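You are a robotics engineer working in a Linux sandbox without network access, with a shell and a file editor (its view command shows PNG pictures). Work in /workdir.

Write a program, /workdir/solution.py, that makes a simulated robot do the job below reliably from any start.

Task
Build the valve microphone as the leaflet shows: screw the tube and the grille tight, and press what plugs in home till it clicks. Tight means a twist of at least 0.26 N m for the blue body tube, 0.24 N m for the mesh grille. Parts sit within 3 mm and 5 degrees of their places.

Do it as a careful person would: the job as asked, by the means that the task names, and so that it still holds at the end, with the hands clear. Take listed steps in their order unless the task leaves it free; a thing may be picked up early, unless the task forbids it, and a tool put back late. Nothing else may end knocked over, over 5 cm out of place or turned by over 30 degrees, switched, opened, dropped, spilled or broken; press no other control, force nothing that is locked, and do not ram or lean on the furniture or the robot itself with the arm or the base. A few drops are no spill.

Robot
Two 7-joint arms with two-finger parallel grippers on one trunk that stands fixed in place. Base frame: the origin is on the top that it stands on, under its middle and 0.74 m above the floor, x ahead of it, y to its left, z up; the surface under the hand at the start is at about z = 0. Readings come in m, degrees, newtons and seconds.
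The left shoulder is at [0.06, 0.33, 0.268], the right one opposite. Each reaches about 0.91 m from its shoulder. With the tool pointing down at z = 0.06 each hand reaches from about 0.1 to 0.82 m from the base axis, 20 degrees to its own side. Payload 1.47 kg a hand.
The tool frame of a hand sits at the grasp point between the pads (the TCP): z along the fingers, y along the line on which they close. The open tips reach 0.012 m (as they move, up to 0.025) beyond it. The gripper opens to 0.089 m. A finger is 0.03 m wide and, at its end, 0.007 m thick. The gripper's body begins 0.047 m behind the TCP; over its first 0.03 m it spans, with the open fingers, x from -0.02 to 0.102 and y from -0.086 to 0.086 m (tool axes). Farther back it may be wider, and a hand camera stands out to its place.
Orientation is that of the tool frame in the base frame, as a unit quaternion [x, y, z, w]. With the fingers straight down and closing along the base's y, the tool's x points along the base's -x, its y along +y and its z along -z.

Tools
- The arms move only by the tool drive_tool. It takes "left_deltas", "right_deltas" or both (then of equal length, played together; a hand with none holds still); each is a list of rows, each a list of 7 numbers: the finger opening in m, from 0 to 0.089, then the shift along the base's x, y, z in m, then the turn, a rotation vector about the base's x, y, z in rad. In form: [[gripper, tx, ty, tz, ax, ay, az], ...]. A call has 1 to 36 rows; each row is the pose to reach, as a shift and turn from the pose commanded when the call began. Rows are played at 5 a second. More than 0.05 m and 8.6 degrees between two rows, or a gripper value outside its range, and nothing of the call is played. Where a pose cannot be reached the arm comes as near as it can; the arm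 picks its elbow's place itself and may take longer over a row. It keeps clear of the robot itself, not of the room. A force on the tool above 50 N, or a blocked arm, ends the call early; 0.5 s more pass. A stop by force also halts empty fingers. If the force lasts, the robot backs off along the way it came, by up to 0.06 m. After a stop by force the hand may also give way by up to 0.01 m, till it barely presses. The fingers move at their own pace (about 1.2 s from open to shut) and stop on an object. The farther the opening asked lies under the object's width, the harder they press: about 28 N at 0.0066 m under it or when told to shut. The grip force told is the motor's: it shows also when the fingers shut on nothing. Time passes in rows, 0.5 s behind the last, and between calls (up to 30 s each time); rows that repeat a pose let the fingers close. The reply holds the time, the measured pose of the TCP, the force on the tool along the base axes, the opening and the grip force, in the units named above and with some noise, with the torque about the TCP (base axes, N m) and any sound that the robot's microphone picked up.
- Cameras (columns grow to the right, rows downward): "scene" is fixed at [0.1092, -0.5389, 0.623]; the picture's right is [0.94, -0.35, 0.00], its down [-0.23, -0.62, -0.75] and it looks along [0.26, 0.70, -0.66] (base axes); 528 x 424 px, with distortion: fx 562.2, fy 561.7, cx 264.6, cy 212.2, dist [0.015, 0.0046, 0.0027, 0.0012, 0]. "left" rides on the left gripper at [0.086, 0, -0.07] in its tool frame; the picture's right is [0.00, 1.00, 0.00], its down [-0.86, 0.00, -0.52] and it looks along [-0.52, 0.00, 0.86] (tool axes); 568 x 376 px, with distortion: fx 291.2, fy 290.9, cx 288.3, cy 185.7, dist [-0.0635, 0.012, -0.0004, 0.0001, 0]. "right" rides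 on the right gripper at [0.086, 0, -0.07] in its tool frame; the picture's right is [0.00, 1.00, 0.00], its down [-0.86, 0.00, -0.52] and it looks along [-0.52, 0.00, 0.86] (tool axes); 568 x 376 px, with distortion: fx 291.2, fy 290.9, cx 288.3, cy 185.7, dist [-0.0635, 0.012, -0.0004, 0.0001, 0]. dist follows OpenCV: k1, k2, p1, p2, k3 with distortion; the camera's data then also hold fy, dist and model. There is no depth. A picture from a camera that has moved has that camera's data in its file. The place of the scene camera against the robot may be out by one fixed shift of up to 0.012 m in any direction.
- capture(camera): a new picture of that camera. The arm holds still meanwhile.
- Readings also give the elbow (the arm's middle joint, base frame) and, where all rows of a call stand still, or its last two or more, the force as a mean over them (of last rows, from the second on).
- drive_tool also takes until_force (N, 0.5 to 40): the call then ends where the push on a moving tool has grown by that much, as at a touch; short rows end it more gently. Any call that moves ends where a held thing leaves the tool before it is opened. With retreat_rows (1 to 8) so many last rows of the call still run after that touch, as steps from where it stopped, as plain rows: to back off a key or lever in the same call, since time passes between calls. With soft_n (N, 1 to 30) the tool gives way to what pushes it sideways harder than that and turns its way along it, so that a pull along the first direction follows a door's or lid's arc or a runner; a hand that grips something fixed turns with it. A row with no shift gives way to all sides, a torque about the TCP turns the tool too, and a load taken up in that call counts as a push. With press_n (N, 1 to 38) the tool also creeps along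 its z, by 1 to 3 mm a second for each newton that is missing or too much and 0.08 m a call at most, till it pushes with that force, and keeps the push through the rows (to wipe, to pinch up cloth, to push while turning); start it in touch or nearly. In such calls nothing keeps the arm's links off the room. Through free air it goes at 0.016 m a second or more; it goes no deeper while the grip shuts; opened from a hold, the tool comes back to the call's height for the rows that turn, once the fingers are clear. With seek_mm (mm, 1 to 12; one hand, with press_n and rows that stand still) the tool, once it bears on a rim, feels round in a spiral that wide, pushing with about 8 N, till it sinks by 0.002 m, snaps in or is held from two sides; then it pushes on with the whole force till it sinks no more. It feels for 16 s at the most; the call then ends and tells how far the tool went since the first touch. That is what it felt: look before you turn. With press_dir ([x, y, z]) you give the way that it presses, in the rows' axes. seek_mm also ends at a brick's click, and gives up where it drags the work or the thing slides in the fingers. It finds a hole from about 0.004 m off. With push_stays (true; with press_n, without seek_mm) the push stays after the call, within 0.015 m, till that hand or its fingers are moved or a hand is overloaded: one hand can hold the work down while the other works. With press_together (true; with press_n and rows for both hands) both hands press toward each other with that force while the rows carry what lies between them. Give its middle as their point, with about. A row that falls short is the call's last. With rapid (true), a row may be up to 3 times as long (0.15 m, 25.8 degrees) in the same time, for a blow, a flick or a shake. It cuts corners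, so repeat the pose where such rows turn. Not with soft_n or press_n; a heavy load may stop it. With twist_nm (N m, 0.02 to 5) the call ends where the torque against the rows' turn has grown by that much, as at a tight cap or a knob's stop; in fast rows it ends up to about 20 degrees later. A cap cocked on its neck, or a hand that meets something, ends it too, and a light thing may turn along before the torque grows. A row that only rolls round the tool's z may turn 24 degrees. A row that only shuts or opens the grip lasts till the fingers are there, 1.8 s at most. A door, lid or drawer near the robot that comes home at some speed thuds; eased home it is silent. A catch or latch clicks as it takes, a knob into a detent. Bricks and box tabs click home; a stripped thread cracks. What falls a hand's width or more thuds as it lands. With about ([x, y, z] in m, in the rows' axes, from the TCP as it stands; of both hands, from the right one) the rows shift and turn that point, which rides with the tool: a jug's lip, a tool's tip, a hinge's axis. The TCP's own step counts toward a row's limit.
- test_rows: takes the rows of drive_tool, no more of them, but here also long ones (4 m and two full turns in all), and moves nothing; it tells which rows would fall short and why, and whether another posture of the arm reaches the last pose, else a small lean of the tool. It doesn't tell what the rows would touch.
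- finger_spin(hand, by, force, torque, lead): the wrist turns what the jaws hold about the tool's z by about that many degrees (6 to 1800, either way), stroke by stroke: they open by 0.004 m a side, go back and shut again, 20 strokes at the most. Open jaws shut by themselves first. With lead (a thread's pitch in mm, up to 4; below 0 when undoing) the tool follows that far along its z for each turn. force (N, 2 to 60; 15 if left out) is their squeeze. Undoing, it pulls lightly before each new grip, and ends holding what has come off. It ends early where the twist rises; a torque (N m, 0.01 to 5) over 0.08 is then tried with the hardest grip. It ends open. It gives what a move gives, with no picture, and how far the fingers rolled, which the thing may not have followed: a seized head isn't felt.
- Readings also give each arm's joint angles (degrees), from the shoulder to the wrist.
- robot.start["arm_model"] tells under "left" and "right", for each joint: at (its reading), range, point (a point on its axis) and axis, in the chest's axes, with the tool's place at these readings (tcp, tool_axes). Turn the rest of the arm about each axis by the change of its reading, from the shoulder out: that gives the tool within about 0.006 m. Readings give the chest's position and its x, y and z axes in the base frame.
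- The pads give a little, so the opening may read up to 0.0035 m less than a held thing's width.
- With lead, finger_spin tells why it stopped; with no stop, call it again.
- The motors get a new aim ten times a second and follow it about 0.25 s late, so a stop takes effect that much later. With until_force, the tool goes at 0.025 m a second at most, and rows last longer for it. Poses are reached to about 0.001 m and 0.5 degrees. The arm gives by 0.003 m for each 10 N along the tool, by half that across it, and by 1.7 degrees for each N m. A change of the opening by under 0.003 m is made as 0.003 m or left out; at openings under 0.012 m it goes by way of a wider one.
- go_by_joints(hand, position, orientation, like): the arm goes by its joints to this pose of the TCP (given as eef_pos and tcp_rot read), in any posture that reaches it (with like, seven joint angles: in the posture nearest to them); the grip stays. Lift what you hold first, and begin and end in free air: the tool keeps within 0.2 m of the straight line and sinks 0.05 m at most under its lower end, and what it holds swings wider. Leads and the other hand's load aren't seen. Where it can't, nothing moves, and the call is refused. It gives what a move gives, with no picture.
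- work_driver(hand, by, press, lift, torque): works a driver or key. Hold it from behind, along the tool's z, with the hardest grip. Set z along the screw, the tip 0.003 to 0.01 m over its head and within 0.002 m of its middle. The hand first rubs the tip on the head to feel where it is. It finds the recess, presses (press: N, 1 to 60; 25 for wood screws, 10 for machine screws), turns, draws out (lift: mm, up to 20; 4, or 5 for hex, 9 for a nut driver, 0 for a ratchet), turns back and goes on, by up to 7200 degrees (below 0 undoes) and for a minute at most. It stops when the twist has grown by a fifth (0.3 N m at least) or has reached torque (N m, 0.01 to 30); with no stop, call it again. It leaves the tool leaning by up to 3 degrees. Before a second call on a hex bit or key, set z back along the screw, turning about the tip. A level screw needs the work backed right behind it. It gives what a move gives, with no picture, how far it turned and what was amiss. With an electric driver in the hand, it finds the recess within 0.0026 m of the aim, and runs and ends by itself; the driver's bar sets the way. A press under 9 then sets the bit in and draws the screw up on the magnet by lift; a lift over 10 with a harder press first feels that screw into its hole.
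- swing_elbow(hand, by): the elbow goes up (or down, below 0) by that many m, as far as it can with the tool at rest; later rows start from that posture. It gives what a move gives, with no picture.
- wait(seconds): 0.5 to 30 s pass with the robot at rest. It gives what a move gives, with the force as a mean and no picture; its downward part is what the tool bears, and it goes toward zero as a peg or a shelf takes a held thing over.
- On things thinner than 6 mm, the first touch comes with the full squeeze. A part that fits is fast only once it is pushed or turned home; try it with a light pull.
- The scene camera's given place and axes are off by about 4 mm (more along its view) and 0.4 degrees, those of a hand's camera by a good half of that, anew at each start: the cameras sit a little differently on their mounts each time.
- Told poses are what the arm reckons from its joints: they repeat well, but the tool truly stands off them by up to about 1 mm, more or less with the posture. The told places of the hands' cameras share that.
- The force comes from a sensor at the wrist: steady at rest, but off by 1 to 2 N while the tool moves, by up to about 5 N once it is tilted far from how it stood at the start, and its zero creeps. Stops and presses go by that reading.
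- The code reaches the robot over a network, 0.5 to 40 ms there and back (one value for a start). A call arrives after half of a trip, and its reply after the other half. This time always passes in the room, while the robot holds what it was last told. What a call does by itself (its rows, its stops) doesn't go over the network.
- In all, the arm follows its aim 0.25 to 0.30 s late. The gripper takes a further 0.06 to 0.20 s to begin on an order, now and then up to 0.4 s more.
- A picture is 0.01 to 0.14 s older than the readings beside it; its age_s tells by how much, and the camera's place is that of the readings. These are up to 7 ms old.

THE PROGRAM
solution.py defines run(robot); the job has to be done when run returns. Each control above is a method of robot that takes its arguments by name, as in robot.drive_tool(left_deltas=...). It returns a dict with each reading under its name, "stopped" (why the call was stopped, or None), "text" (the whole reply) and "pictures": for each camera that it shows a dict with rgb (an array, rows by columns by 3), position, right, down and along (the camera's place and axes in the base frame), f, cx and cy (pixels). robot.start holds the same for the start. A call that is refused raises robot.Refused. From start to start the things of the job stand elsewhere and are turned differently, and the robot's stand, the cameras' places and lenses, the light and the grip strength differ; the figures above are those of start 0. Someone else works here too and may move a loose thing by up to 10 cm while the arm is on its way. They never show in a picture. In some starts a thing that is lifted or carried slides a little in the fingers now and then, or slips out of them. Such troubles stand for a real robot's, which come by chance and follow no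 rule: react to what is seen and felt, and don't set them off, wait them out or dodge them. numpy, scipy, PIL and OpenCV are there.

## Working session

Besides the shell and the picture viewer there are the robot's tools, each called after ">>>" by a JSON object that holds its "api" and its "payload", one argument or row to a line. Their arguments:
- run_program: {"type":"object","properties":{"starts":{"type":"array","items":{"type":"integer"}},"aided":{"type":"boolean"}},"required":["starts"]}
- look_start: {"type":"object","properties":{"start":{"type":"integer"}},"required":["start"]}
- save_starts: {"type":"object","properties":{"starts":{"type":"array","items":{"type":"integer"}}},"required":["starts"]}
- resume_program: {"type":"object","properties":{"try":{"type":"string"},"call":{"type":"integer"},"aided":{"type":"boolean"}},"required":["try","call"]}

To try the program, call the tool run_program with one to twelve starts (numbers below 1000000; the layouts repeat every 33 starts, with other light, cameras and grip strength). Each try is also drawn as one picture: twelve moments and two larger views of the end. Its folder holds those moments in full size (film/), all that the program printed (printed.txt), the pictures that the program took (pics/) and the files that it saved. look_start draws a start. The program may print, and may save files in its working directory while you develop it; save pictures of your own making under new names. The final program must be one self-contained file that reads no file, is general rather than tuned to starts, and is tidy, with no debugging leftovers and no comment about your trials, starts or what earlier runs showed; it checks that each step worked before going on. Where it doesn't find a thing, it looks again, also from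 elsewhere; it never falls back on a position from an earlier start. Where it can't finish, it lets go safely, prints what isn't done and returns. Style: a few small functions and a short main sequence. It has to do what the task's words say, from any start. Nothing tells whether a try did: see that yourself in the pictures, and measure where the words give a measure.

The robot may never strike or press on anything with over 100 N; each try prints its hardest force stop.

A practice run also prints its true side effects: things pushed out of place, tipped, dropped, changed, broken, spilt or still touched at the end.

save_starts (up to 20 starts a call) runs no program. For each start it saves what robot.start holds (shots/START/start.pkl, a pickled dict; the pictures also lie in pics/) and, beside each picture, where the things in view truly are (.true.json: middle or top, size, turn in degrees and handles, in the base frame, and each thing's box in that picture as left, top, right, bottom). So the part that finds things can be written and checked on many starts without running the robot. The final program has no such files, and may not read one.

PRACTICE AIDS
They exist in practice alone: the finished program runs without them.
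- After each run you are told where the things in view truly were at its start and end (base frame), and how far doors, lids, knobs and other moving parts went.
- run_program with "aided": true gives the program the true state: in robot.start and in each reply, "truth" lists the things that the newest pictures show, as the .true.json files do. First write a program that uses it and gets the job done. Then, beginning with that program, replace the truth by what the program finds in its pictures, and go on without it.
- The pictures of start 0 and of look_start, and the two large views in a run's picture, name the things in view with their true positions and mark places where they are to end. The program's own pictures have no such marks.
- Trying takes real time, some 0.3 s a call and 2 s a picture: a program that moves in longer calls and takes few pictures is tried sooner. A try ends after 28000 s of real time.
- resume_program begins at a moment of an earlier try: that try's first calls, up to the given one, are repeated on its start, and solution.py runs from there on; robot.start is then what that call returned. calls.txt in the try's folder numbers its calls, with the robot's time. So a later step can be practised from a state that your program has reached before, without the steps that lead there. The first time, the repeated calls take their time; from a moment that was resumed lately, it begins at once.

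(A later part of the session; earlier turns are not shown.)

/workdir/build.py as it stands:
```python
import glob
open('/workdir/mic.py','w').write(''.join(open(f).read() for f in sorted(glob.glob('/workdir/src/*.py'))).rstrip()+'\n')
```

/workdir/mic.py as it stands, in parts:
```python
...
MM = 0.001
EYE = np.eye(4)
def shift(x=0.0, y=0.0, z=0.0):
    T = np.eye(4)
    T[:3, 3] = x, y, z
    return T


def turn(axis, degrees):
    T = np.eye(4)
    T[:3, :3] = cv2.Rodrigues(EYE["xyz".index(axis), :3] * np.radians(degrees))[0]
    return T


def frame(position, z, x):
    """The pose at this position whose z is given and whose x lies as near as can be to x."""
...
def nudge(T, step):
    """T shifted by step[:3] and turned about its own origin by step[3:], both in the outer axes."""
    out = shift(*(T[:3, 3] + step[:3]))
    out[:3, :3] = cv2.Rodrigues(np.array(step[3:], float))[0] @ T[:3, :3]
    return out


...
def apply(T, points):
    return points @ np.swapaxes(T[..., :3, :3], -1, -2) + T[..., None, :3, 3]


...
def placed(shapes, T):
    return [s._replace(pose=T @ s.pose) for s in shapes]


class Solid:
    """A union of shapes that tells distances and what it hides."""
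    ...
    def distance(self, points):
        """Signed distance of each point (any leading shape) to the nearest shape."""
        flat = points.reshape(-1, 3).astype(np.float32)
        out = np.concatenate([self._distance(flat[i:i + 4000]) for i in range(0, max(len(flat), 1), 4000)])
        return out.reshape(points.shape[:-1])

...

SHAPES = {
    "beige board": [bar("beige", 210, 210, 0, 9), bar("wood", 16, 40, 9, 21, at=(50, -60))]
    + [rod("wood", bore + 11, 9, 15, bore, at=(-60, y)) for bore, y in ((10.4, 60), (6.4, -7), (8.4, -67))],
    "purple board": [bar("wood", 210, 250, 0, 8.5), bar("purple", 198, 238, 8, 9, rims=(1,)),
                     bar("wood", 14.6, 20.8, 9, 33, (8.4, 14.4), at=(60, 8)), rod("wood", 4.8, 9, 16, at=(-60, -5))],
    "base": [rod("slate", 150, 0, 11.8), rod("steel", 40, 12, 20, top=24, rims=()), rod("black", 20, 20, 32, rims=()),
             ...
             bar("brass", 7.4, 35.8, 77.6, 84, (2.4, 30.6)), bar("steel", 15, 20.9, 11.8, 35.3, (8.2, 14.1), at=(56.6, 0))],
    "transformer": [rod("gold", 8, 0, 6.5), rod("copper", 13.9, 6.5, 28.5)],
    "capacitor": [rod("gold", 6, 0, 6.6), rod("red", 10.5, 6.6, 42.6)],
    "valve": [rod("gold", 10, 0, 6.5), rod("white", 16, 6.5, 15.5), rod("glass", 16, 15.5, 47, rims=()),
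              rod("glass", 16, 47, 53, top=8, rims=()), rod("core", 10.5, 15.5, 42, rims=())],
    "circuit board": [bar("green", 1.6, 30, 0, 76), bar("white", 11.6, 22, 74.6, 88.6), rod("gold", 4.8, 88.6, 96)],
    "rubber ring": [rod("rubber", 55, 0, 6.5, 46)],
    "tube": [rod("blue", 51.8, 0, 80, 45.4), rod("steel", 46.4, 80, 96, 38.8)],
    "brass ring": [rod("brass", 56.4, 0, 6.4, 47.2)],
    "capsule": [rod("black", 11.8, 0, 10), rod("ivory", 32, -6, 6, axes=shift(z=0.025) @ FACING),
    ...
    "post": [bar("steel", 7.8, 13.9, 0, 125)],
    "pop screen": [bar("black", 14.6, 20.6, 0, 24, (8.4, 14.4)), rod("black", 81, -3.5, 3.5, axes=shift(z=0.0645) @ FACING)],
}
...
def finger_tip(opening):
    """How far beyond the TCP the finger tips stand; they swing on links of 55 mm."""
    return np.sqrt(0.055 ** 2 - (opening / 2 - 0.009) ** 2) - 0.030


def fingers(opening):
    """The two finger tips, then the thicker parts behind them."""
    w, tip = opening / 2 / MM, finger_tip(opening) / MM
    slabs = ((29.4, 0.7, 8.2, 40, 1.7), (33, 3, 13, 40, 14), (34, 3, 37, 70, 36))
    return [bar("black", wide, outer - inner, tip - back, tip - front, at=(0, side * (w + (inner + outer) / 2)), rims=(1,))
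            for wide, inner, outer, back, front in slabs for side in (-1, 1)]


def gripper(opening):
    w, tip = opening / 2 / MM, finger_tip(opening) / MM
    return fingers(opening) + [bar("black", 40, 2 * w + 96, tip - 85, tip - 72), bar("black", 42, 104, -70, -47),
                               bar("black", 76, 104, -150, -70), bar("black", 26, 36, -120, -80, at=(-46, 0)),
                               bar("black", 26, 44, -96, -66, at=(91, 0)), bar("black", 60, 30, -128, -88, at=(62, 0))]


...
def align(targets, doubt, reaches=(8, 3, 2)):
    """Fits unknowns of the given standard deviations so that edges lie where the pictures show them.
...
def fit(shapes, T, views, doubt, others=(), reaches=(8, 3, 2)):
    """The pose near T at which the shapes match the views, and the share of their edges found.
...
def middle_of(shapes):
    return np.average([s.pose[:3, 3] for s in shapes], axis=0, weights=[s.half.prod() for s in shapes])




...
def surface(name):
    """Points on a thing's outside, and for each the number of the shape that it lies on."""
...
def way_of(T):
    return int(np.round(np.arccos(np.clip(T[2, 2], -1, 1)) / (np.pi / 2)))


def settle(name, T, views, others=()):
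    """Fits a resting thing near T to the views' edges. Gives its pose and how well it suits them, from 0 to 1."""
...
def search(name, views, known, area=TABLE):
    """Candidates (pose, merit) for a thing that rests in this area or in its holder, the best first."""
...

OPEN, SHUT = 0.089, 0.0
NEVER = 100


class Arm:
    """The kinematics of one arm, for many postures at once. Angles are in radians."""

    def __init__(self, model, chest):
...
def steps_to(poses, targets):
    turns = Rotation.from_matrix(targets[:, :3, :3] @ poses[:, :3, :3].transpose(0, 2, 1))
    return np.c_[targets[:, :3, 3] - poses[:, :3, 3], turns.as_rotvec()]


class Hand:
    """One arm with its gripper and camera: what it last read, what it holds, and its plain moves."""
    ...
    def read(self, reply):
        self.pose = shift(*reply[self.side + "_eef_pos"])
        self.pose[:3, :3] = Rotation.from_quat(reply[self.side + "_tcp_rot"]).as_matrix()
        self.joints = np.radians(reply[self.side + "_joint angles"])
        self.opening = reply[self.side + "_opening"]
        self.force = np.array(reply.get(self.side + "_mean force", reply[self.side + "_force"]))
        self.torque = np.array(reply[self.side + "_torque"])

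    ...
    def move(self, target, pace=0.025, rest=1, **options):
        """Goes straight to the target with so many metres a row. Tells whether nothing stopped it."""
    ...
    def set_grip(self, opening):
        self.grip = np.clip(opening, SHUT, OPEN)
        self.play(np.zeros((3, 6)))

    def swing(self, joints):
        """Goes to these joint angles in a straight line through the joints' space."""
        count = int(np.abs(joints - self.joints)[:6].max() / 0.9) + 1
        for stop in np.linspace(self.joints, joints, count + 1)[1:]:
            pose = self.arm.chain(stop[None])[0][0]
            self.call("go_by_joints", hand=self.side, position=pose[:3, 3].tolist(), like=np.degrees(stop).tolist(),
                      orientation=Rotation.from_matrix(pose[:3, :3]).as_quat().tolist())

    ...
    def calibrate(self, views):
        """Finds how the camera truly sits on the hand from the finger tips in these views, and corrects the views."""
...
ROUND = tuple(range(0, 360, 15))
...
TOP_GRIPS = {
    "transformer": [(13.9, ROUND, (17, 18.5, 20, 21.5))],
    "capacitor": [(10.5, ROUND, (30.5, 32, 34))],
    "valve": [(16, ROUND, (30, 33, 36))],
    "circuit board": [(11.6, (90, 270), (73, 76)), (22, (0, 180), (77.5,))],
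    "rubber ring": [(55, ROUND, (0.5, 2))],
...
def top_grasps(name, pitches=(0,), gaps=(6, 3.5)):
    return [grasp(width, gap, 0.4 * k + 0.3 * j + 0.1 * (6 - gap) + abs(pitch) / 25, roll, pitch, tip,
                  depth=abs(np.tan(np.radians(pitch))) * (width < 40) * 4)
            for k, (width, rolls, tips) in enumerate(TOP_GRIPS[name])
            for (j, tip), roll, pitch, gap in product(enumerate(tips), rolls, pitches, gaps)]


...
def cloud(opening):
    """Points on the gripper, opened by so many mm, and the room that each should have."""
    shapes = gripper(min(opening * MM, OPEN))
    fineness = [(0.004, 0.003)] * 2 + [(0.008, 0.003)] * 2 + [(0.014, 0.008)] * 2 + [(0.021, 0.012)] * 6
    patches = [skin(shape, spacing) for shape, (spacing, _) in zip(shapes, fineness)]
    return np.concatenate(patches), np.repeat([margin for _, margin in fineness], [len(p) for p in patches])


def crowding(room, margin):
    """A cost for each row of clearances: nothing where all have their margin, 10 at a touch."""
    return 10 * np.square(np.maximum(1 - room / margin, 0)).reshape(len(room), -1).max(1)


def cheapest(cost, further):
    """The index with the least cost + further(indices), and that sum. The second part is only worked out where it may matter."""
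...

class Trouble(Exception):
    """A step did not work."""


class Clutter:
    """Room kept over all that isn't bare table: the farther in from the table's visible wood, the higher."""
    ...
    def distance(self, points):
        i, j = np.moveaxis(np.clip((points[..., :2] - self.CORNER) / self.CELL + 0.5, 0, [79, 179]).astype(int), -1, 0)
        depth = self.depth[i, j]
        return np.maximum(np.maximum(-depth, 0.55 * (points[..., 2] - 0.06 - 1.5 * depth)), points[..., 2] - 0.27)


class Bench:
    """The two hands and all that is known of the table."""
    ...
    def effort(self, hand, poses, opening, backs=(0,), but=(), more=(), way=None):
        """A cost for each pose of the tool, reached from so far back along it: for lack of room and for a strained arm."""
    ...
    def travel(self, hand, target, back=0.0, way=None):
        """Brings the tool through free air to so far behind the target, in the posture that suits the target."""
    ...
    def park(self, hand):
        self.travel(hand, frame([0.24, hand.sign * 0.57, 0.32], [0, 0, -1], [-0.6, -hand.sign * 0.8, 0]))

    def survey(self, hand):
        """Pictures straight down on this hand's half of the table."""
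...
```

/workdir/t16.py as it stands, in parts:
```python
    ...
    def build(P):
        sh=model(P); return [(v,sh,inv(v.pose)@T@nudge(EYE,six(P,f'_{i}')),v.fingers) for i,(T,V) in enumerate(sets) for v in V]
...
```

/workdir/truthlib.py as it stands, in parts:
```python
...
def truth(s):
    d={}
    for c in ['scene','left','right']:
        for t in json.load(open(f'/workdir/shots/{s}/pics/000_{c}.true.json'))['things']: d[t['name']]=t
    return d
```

View /workdir/v/a.png

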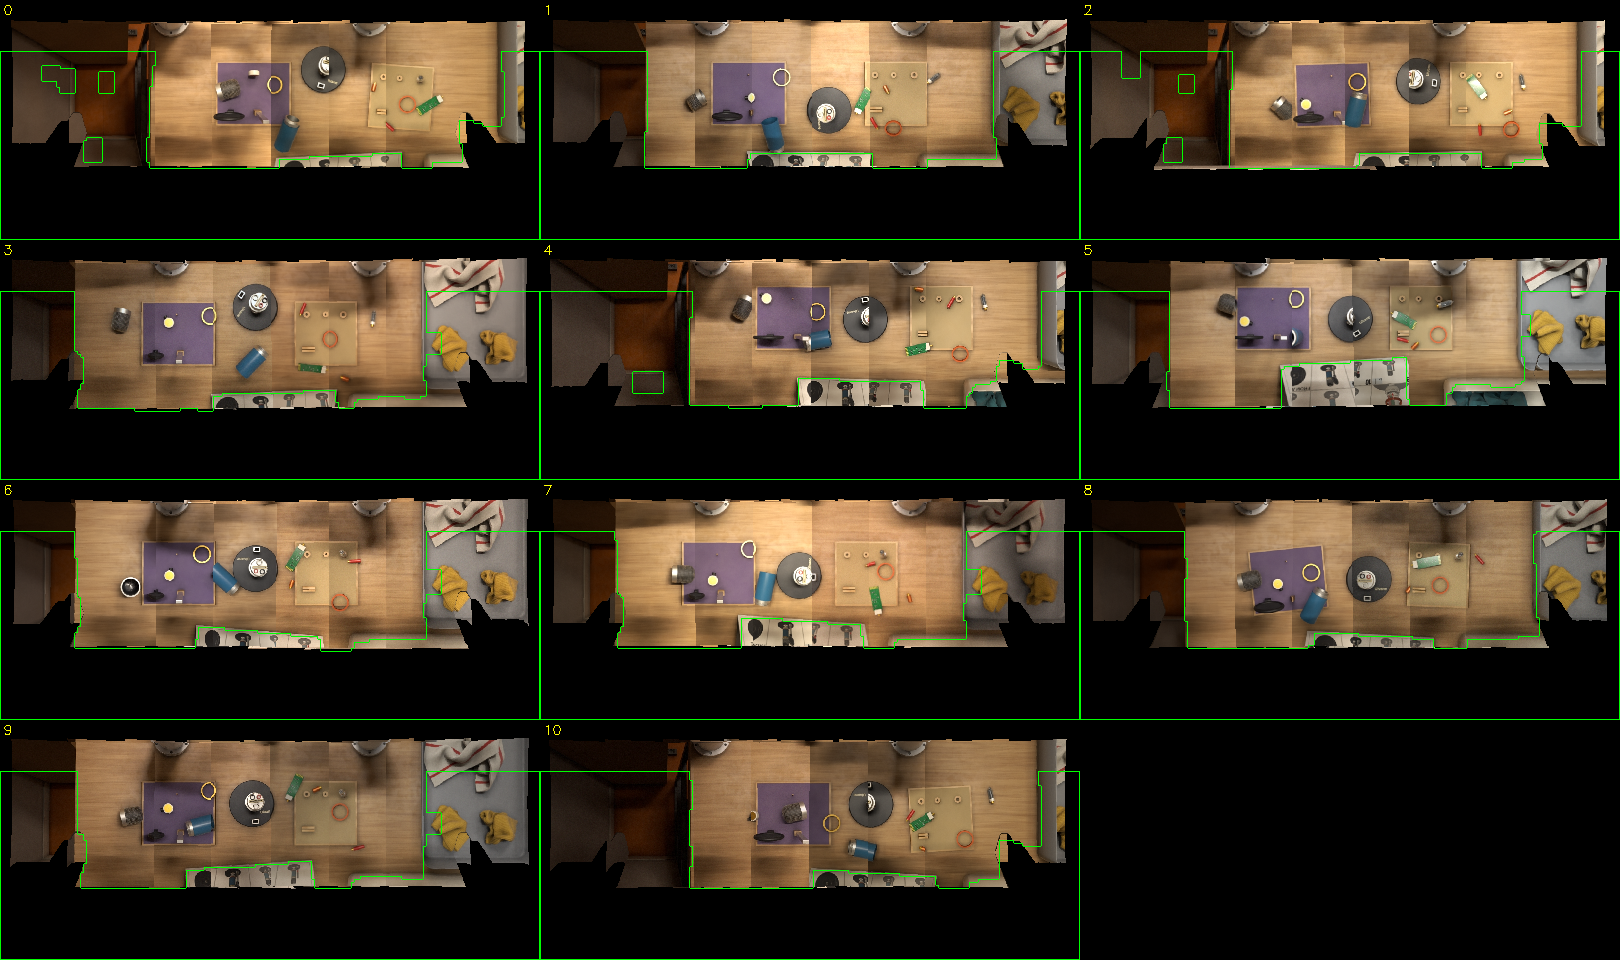

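```bash
cd /workdir && export OMP_NUM_THREADS=1 OPENBLAS_NUM_THREADS=1 && cat > src/70_taking.py <<'EOF'


# ---------------------------------------------------------------- taking parts

UP = EYE[2, :3]
SURE = 0.45


def note(*words):
    pass


def take_stock(bench):
    """Surveys the table and finds everything on it."""
    views = []
    for hand in bench.hands[::-1]:
        seen = bench.survey(hand)
        hand.calibrate(seen)
        views += seen
    for name in SHAPES:
        bench.places[name], merit = search(name, views, bench.places)[0]
        note("found", name, merit)
    bench.clutter = Clutter(views, bench.shapes())


def is_round(name):
    return TOP_GRIPS[name][0][1] == ROUND


def choose_grasp(bench, name, hands):
    """The cheapest way to take a resting part: its cost, the hand, the grasp and the part's pose as that grasp counts it."""
    T = bench.places[name]
    if "ring" in name and way_of(T) == 2:
        T = T @ shift(z=0.0065) @ turn("x", 180)
    if is_round(name) and way_of(T) == 1:
        T = frame(T[:3, 3], T[:3, 2], UP)
    grasps = (top_grasps, side_grasps, foot_grasps)[way_of(T)](name)
    poses, openings = T @ np.array([g.pose for g in grasps]), np.array([g.width + 2 * g.gap for g in grasps])
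    cost = np.array([g.cost for g in grasps]) + 4 * (1 + poses[:, 2, 2]) + NEVER * (poses[:, 2, 2] > -0.6)
    choices = []
    for hand in hands:
        turning = 0.3 * norm(steps_to(hand.pose[None], poses)[:, 3:], axis=1) * (len(hands) == 1)
        best, least = cheapest(cost + turning, lambda k: bench.effort(hand, poses[k], openings[k], (0, 0.015, 0.04, 0.08), [name]))
        if best is not None:
            choices.append((least + norm(T[:3, 3] - hand.arm.points[0]), hand, grasps[best], T))
    if not choices:
        raise Trouble(f"no hand reaches the {name}")
    return min(choices, key=lambda choice: choice[0])


def pick(bench, name):
    """Takes a part off the table, looking twice on the way down, and gives the hand that holds it."""
    cost, hand, grasp, T = choose_grasp(bench, name, bench.hands)
    note("pick", name, hand.side, cost, grasp.cost)
    bench.park(hand.other)
    views = []
    for back in (0.08, 0.03):
        bench.travel(hand, T @ grasp.pose, back)
        hand.set_grip(grasp.width + 2 * grasp.gap)
        views.append(hand.look())
        bench.places[name], merit = settle(name, T, views, bench.shapes([name]))
        note("seen", name, merit, bench.places[name], T)
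        if merit < SURE:
            raise Trouble(f"the {name} has moved")
        cost, hand, grasp, T = choose_grasp(bench, name, [hand])
    bench.travel(hand, T @ grasp.pose, 0.02)
    hand.reach(T @ grasp.pose, grasp)
    hand.grasp(name, inv(hand.pose) @ T, grasp.width)
    del bench.places[name]
    hand.move(hand.pose @ shift(z=-0.05), 0.01)
    feel_load(hand)
    return hand


def feel_load(hand, doubt=(2, 0.3, 2, 0.5, 6, 0.5)):
    """Looks at how the part sits between the fingers."""
    view = hand.look()
    T, found = fit(placed(SHAPES[hand.load], hand.held), hand.pose, [view], doubt)
    note("in hand", hand.load, found, T @ hand.held, hand.pose @ hand.held)
    hand.held = inv(hand.pose) @ T @ hand.held


def hand_over(bench, giver):
    """Passes a part to the other hand, which takes it by its top end, and gives that hand."""
    taker, name = giver.other, giver.load
    part = giver.held
    if is_round(name):
        part = giver.held = frame(part[:3, 3], part[:3, 2], UP if abs(part[2, 2]) < 0.8 else EYE[0, :3])
    solid, grasps = Solid(gripper(giver.opening)), top_grasps(name)

    def closeness(grasp):
        points, margin = cloud(round((grasp.width + 2 * grasp.gap) / MM))
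        room = solid.distance(apply(part @ grasp.pose, points))
        return grasp.cost + crowding(room[None] + 0.001, margin)[0] - (part @ grasp.pose)[2, 0]

    grasp = min(grasps, key=closeness)
    between = part @ grasp.pose
    pair = frame(between[:3, 3], UP - between[:3, 2], UP + between[:3, 2] + 0.01 * between[:3, 0])
    spots = np.array([shift(x, y, z) @ turn("z", bearing) @ frame([0, 0, 0], [0, -giver.sign, 0], -UP) @ turn("z", lean) @ inv(pair)
                      for x, y, z, bearing, lean in product((0.26, 0.32, 0.38), np.arange(-0.16, 0.25, 0.08), (0.09, 0.13, 0.17, 0.22),
                                                            (-30, 0, 30), (0, -30, 30))])

    def efforts(k):
        return (bench.effort(giver, spots[k], giver.opening, (0, 0.03, 0.06)) + crowding(bench.room(apply(spots[k] @ part, surface(name)[0][::20])), 0.03)
                + bench.effort(taker, spots[k] @ between, grasp.width + 2 * grasp.gap, (0, 0.03, 0.06, 0.1)))

    best, cost = cheapest(12 * spots[:, 2, 3] + 3 * np.abs(spots[:, 1, 3]), efforts)
    note("hand over", name, closeness(grasp), cost, spots[best][:3, 3])
    bench.travel(giver, spots[best])
    taker.set_grip(grasp.width + 2 * grasp.gap)
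    own, views = giver.look(), []
    for back in (0.08, 0.025):
        bench.travel(taker, giver.pose @ giver.held @ grasp.pose, back)
        views.append(taker.look())
    T = sight_load(giver, own, views)
    bench.travel(taker, T @ grasp.pose, 0.015)
    taker.reach(T @ grasp.pose, grasp)
    taker.grasp(name, inv(taker.pose) @ T, grasp.width)
    giver.release(0.006)
    giver.move(giver.pose @ shift(z=-0.06), 0.015)
    feel_load(taker)
    return taker


def sight_load(holder, own, views):
    """Where the other arm has to expect the held part, from the holder's view and from the other arm's."""
    shapes, tips = placed(SHAPES[holder.load], holder.held), fingers(holder.opening)
    pivot = shift(*middle_of(shapes))

    def part(x):
        return nudge(pivot, x[:6]) @ inv(pivot)

    def tool(x):
        return nudge(holder.pose, x[6:])

    near = placed(tips, holder.pose)
    targets = [(own, shapes, lambda x: inv(own.pose) @ holder.pose @ part(x), own.fingers)]
    for v in views:
        targets.append((v, shapes, lambda x, v=v: inv(v.pose) @ tool(x) @ part(x), v.fingers + near))
        targets.append((v, tips[:2], lambda x, v=v: inv(v.pose) @ tool(x), v.fingers + near[2:] + placed(shapes, holder.pose)))
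    x, found = align(targets, np.r_[0.002, 0.0003, 0.002, np.radians([0.5, 5, 0.5]), [0.0015] * 3, [0.005] * 3])
    note("sight load", found, x[:3] / MM, np.degrees(x[3:6]), x[6:9] / MM)
    return tool(x) @ part(x) @ holder.held
EOF
python - <<'EOF'
p='/workdir/src/50_robot.py'; s=open(p).read()
s=s.replace('''    def swing(self, joints):''','''    def reach(self, target, grasp):
        """Feels its way to a grasp; after a touch it leaves room for the fingers to close."""
        if not self.move(target, 0.002, until_force=5):
            growth = finger_tip(grasp.width) - finger_tip(self.opening)
            self.move(self.pose @ shift(z=-0.001 - max(growth, 0)), 0.002)

    def grasp(self, name, held, width):
        """Closes on a part of this width that lies at `held` in the tool's frame."""
        self.set_grip(width - 0.007)
        if not -0.004 < self.opening - width < 0.002:
            raise Trouble(f"the fingers did not close on the {name} as they should")
        self.load, self.held = name, held

    def release(self, gap):
        self.load = None
        self.set_grip(self.opening + 2 * gap)

    def swing(self, joints):''')
s=s.replace('''OPEN, SHUT = 0.089, 0.0
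NEVER = 100
''','''OPEN, SHUT = 0.089, 0.0
NEVER = 100


class Trouble(Exception):
    """A step did not work."""
''')
open(p,'w').write(s)
p='/workdir/src/60_bench.py'; s=open(p).read()
s=s.replace('''class Trouble(Exception):
    """A step did not work."""


''','')
open(p,'w').write(s)
p='/workdir/src/20_parts.py'; s=open(p).read()
import re
# order the things as they are searched
body=s[s.index('SHAPES = {')+len('SHAPES = {\n'):s.index('}\n\nHOLDERS')]
items=re.split(r'(?m)^(?=    ")',body); items={i.split('"')[1]:i for i in items if i}
order=['base','beige board','purple board','tube','pop screen','post','grille','circuit board','rubber ring','brass ring','capsule','capacitor','transformer','valve']
s=s.replace(body,''.join(items[n] for n in order)); open(p,'w').write(s)
EOF
cat > tail.py <<'EOF'


# ================================================================ development only
import pickle, time, os, traceback, json
np.set_printoptions(precision=2, suppress=True, linewidth=200)
TN = {'transformer': 'copper transformer', 'capacitor': 'red capacitor', 'valve': 'glass valve', 'circuit board': 'circuit board', 'rubber ring': 'rubber ring', 'tube': 'blue body tube', 'brass ring': 'brass ring', 'capsule': 'gold capsule', 'grille': 'mesh grille', 'post': 'metal post', 'pop screen': 'pop screen', 'base': 'microphone base', 'beige board': 'beige parts board', 'purple board': 'purple parts board'}


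class Spy:
    def __init__(self, robot, count=0):
        self.robot, self.start, self.Refused, self.count, self.truth, self.time, self.pics = robot, robot.start, robot.Refused, count, {}, 0, 0
        self.log = open('log.txt', 'w')

    def say(self, text):
        self.log.write(text + '\n'); self.log.flush()

    def __getattr__(self, control):
        def call(**a):
            brief = {k: (f'{len(v)}x' + str(np.array(v[-1]) * [1e3, 1e3, 1e3, 1e3, 57.3, 57.3, 57.3]) if 'deltas' in k else np.array(v) if isinstance(v, list) else v) for k, v in a.items() if k != 'orientation'}
            try:
                r = getattr(self.robot, control)(**a)
            except self.robot.Refused as e:
                self.count += 1
                self.say(f'  #{self.count} REFUSED {control} {brief}: {e}'); raise
            self.count += 1
            for t in r.get('truth', []):
                self.truth[t['name']] = t
            if control == 'capture':
                self.say(f'  #{self.count} capture {a["camera"]}'); return r
            side = a.get('hand') or ('left' if 'left_deltas' in a else 'right')
            self.time = r['time']
            extra = [l for l in r['text'].split('\n') if not l.startswith(('left_', 'right_', 'chest', 'time'))]
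            self.say(f'  #{self.count} t={r["time"]:.1f} {control} ' + ' '.join(f'{k}={v}' for k, v in brief.items()) + f' -> p={np.array(r[side + "_eef_pos"]) * 1000} F={np.array(r.get(side + "_mean force", r[side + "_force"]))} M={np.array(r[side + "_torque"])} w={r[side + "_opening"] * 1000:.1f} g={r[side + "_finger_force"]} '
                     + (f'q={np.array(r[side + "_joint angles"]).round(0)} ' if control == 'go_by_joints' else '') + ' | '.join(extra))
            return r
        return call


def centre_of(name, T):
    p = surface(name)[0]
    return apply(T, ((p.min(0) + p.max(0)) / 2)[None])[0]


def note(*words):
    out, name = [], next((w for w in words if isinstance(w, str) and w in SHAPES), None)
    for w in words:
        if isinstance(w, np.ndarray) and w.shape == (4, 4) and name:
            out.append(f'c={(centre_of(name, w) * 1000).round(1)} tilt={np.degrees(np.arccos(np.clip(w[2, 2], -1, 1))):.1f}')
        else:
            out.append(f'{w:.2f}' if isinstance(w, (float, np.floating)) else str(w))
    t = SPY.truth.get(TN.get(name))
    if t and any(isinstance(w, np.ndarray) and w.shape == (4, 4) for w in words):
        out.append(f'TRUE {np.array(t["centre"]) * 1000} tilt={t["tilt"]} yaw={t["yaw"]}')
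    SPY.say(' '.join(out))


_look = Hand.look


def look(self):
    view = _look(self)
    pickle.dump(dict(rgb=np.uint8(view.rgb.clip(0, 255)), pose=view.pose, side=self.side, tool=self.pose, opening=self.opening, load=self.load, held=self.held, other=self.other.shapes(),
                     places=BENCH.poses(), truth=dict(SPY.truth), mount=self.mount, cast=self.cast, focal=view.focal, centre=view.centre, dist=view.dist), open(f'view{SPY.count:04d}.pkl', 'wb'))
    return view


Hand.look = look


def checkpoint(label):
    state = dict(places=BENCH.places, fitted=BENCH.fitted, depth=BENCH.clutter.depth, count=SPY.count, start={k: v for k, v in FIRST.items() if k != 'truth'},
                 hands=[{k: v for k, v in h.__dict__.items() if k not in ('robot', 'other', 'arm')} for h in BENCH.hands])
    pickle.dump(state, open(f'state{SPY.count}.pkl', 'wb'))
    SPY.say(f'== CHECKPOINT {SPY.count} {label} cpu={time.process_time():.0f}')


def begin(robot, resume=None):
    global SPY, BENCH, FIRST
    SPY = Spy(robot)
    if resume:
        state = pickle.load(open(resume, 'rb'))
        SPY.count, now, SPY.start = state['count'], robot.start, state['start']
    FIRST = SPY.start
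    BENCH = Bench(SPY)
    if resume:
        BENCH.places, BENCH.fitted, BENCH.clutter.depth = state['places'], state['fitted'], state['depth']
        for h, d in zip(BENCH.hands, state['hands']):
            h.__dict__.update(d)
    return BENCH
EOF
cat > mk.sh <<'EOF'
#!/bin/bash
# usage: mk.sh experiment.py  -> solution.py = mic.py + tail.py + experiment
cd /workdir && python build.py && cat mic.py tail.py $1 > solution.py && python -c "import solution"
EOF
chmod +x mk.sh; cat > e1.py <<'EOF'


def run(robot):
    bench = begin(robot)
    try:
        take_stock(bench)
        checkpoint('stock')
        hand = pick(bench, 'transformer')
        checkpoint('picked')
        hand = hand_over(bench, hand)
        checkpoint('handed')
    except Exception:
        print(traceback.format_exc())
EOF
./mk.sh e1.py
```

```text
(no output)
```

>>> {"api": "run_program", "payload": {
  "starts": [0],
  "aided": true
}}

```text
start 0: the program ran to its end; ended at 4 s after 5 calls; force stops 0; side effects: none; picture: runs/008_start0/film.png
truly, at the start (base frame, m): microphone base middle [0.232, 0.176, 0.042], turned 75.0 degrees; rubber ring middle [0.344, 0.457, 0.013], turned 27.0 degrees; brass ring middle [0.282, 0.014, 0.013], turned 2.0 degrees; copper transformer middle [0.288, 0.342, 0.016], turned 74.0 degrees; red capacitor middle [0.413, 0.397, 0.014], turned 138.0 degrees; glass valve middle [0.265, 0.497, 0.037], turned -94.0 degrees; circuit board middle [0.344, 0.532, 0.011], turned -149.0 degrees; blue body tube middle [0.427, 0.061, 0.033], turned -21.0 degrees; gold capsule middle [0.25, -0.06, 0.03], turned -90.0 degrees; mesh grille middle [0.297, -0.133, 0.036], turned 119.0 degrees; metal post middle [0.37, -0.047, 0.072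], turned -90.0 degrees; pop screen middle [0.37, -0.13, 0.062], turned -90.0 degrees; purple parts board middle [0.31, -0.055, 0.017], turned -90.0 degrees; microphone leaflet middle [0.606, 0.234, 0.133], turned -87.0 degrees; beige parts board middle [0.321, 0.433, 0.011], turned -94.0 degrees; teal t-shirt middle [0.614, 0.683, 0.048], its own corners (two of the hem, then the upper outer ends) [[0.52, 0.674, 0.008], [0.624, 0.702, 0.006], [0.533, 0.554, 0.016], [0.545, 0.742, 0.005]], the middle of its top edge [0.724, 0.65, 0.009], 12% lying open
truly, at the end (base frame, m): microphone base middle [0.232, 0.176, 0.042], turned 75.0 degrees; rubber ring middle [0.344, 0.457, 0.013], turned 27.0 degrees; brass ring middle [0.282, 0.014, 0.013], turned 2.0 degrees; copper transformer middle [0.288, 0.342, 0.016], turned 74.0 degrees; red capacitor middle [0.413, 0.397, 0.014], turned 138.0 degrees; glass valve middle [0.265, 0.497, 0.037], turned -94.0 degrees; circuit board middle [0.344, 0.532, 0.011], turned -149.0 degrees; blue body tube middle [0.427, 0.061, 0.033], turned -21.0 degrees; gold capsule middle [0.25, -0.06, 0.03], turned -90.0 degrees; mesh grille middle [0.297, -0.133, 0.036], turned 119.0 degrees; metal post middle [0.37, -0.047, 0.072], turned -90.0 degrees; pop screen middle [0.37, -0.13, 0.062], turned -90.0 degrees; purple parts board middle [0.31, -0.055, 0.017], turned -90.0 degrees; beige parts board middle [0.321, 0.433, 0.011], turned -94.0 degrees; cassette case middle [0.663, -0.154, 0.026], turned -93.0 degrees; cassette case middle [0.665, -0.15, 0.009], turned -84.0 degrees
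Traceback (most recent call last):
  File "solution.py", line 1222, in run
    take_stock(bench)
    ~~~~~~~~~~^^^^^^^
  File "solution.py", line 1001, in take_stock
    seen = bench.survey(hand)
  File "solution.py", line 961, in survey
    views.append(hand.look())
                 ~~~~~~~~~^^
  File "solution.py", line 1189, in look
    pickle.dump(dict(rgb=np.uint8(view.rgb.clip(0, 255)), pose=view.pose, side=self.side, tool=self.pose, opening=self.opening, load=self.load, held=self.held, other=self.other.shapes(),
    ~~~~~~~~~~~^^^^^^^^^^^^^^^^^^^^^^^^^^^^^^^^^^^^^^^^^^^^^^^^^^^^^^^^^^^^^^^^^^^^^^^^^^^^^^^^^^^^^^^^^^^^^^^^^^^^^^^^^^^^^^^^^^^^^^^^^^^^^^^^^^^^^^^^^^^^^^^^^^^^^^^^^^^^^^^^^^^^^^^^^^^
_pickle.PicklingError: Can't pickle <class '<run_path>.Shape'>: import of module '<run_path>' failed
```

```bash
cd /workdir && sed -i 's/other=self.other.shapes(),/other=[tuple(s) for s in self.other.shapes()],/' tail.py && ./mk.sh e1.py
```

```text
(no output)
```

>>> {"api": "run_program", "payload": {
  "starts": [0],
  "aided": true
}}

```text
start 0: the program ran to its end; ended at 131 s after 78 calls; force stops 0; side effects: mk coil is still touched; picture: runs/009_start0/film.png
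truly, at the start (base frame, m): microphone base middle [0.232, 0.176, 0.042], turned 75.0 degrees; rubber ring middle [0.344, 0.457, 0.013], turned 27.0 degrees; brass ring middle [0.282, 0.014, 0.013], turned 2.0 degrees; copper transformer middle [0.288, 0.342, 0.016], turned 74.0 degrees; red capacitor middle [0.413, 0.397, 0.014], turned 138.0 degrees; glass valve middle [0.265, 0.497, 0.037], turned -94.0 degrees; circuit board middle [0.344, 0.532, 0.011], turned -149.0 degrees; blue body tube middle [0.427, 0.061, 0.033], turned -21.0 degrees; gold capsule middle [0.25, -0.06, 0.03], turned -90.0 degrees; mesh grille middle [0.297, -0.133, 0.036], turned 119.0 degrees; metal post middle [0.37, -0.047, 0.072], turned -90.0 degrees; pop screen middle [0.37, -0.13, 0.062], turned -90.0 degrees; purple parts board middle [0.31, -0.055, 0.017], turned -90.0 degrees; microphone leaflet middle [0.606, 0.234, 0.133], turned -87.0 degrees; beige parts board middle [0.321, 0.433, 0.011], turned -94.0 degrees; teal t-shirt middle [0.614, 0.683, 0.048], its own corners (two of the hem, then the upper outer ends) [[0.52, 0.674, 0.008], [0.624, 0.702, 0.006], [0.533, 0.554, 0.016], [0.545, 0.742, 0.005]], the middle of its top edge [0.724, 0.65, 0.009], 12% lying open
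truly, at the end (base frame, m): microphone base middle [0.232, 0.176, 0.042], turned 75.0 degrees; rubber ring middle [0.344, 0.457, 0.013], turned 27.0 degrees; brass ring middle [0.282, 0.014, 0.013], turned 2.0 degrees; copper transformer middle [0.302, 0.071, 0.073], turned -106.0 degrees; red capacitor middle [0.413, 0.397, 0.014], turned 138.0 degrees; circuit board middle [0.344, 0.532, 0.011], turned -149.0 degrees; blue body tube middle [0.427, 0.061, 0.033], turned -21.0 degrees; gold capsule middle [0.25, -0.06, 0.03], turned -90.0 degrees; mesh grille middle [0.297, -0.133, 0.036], turned 119.0 degrees; metal post middle [0.37, -0.047, 0.072], turned -90.0 degrees; pop screen middle [0.37, -0.13, 0.062], turned -90.0 degrees; purple parts board middle [0.31, -0.055, 0.017], turned -90.0 degrees; microphone leaflet middle [0.606, 0.234, 0.133], turned -87.0 degrees; beige parts board middle [0.321, 0.433, 0.011], turned -94.0 degrees; cassette case middle [0.663, -0.154, 0.026], turned -93.0 degrees; cassette case middle [0.665, -0.15, 0.009], turned -84.0 degrees
```

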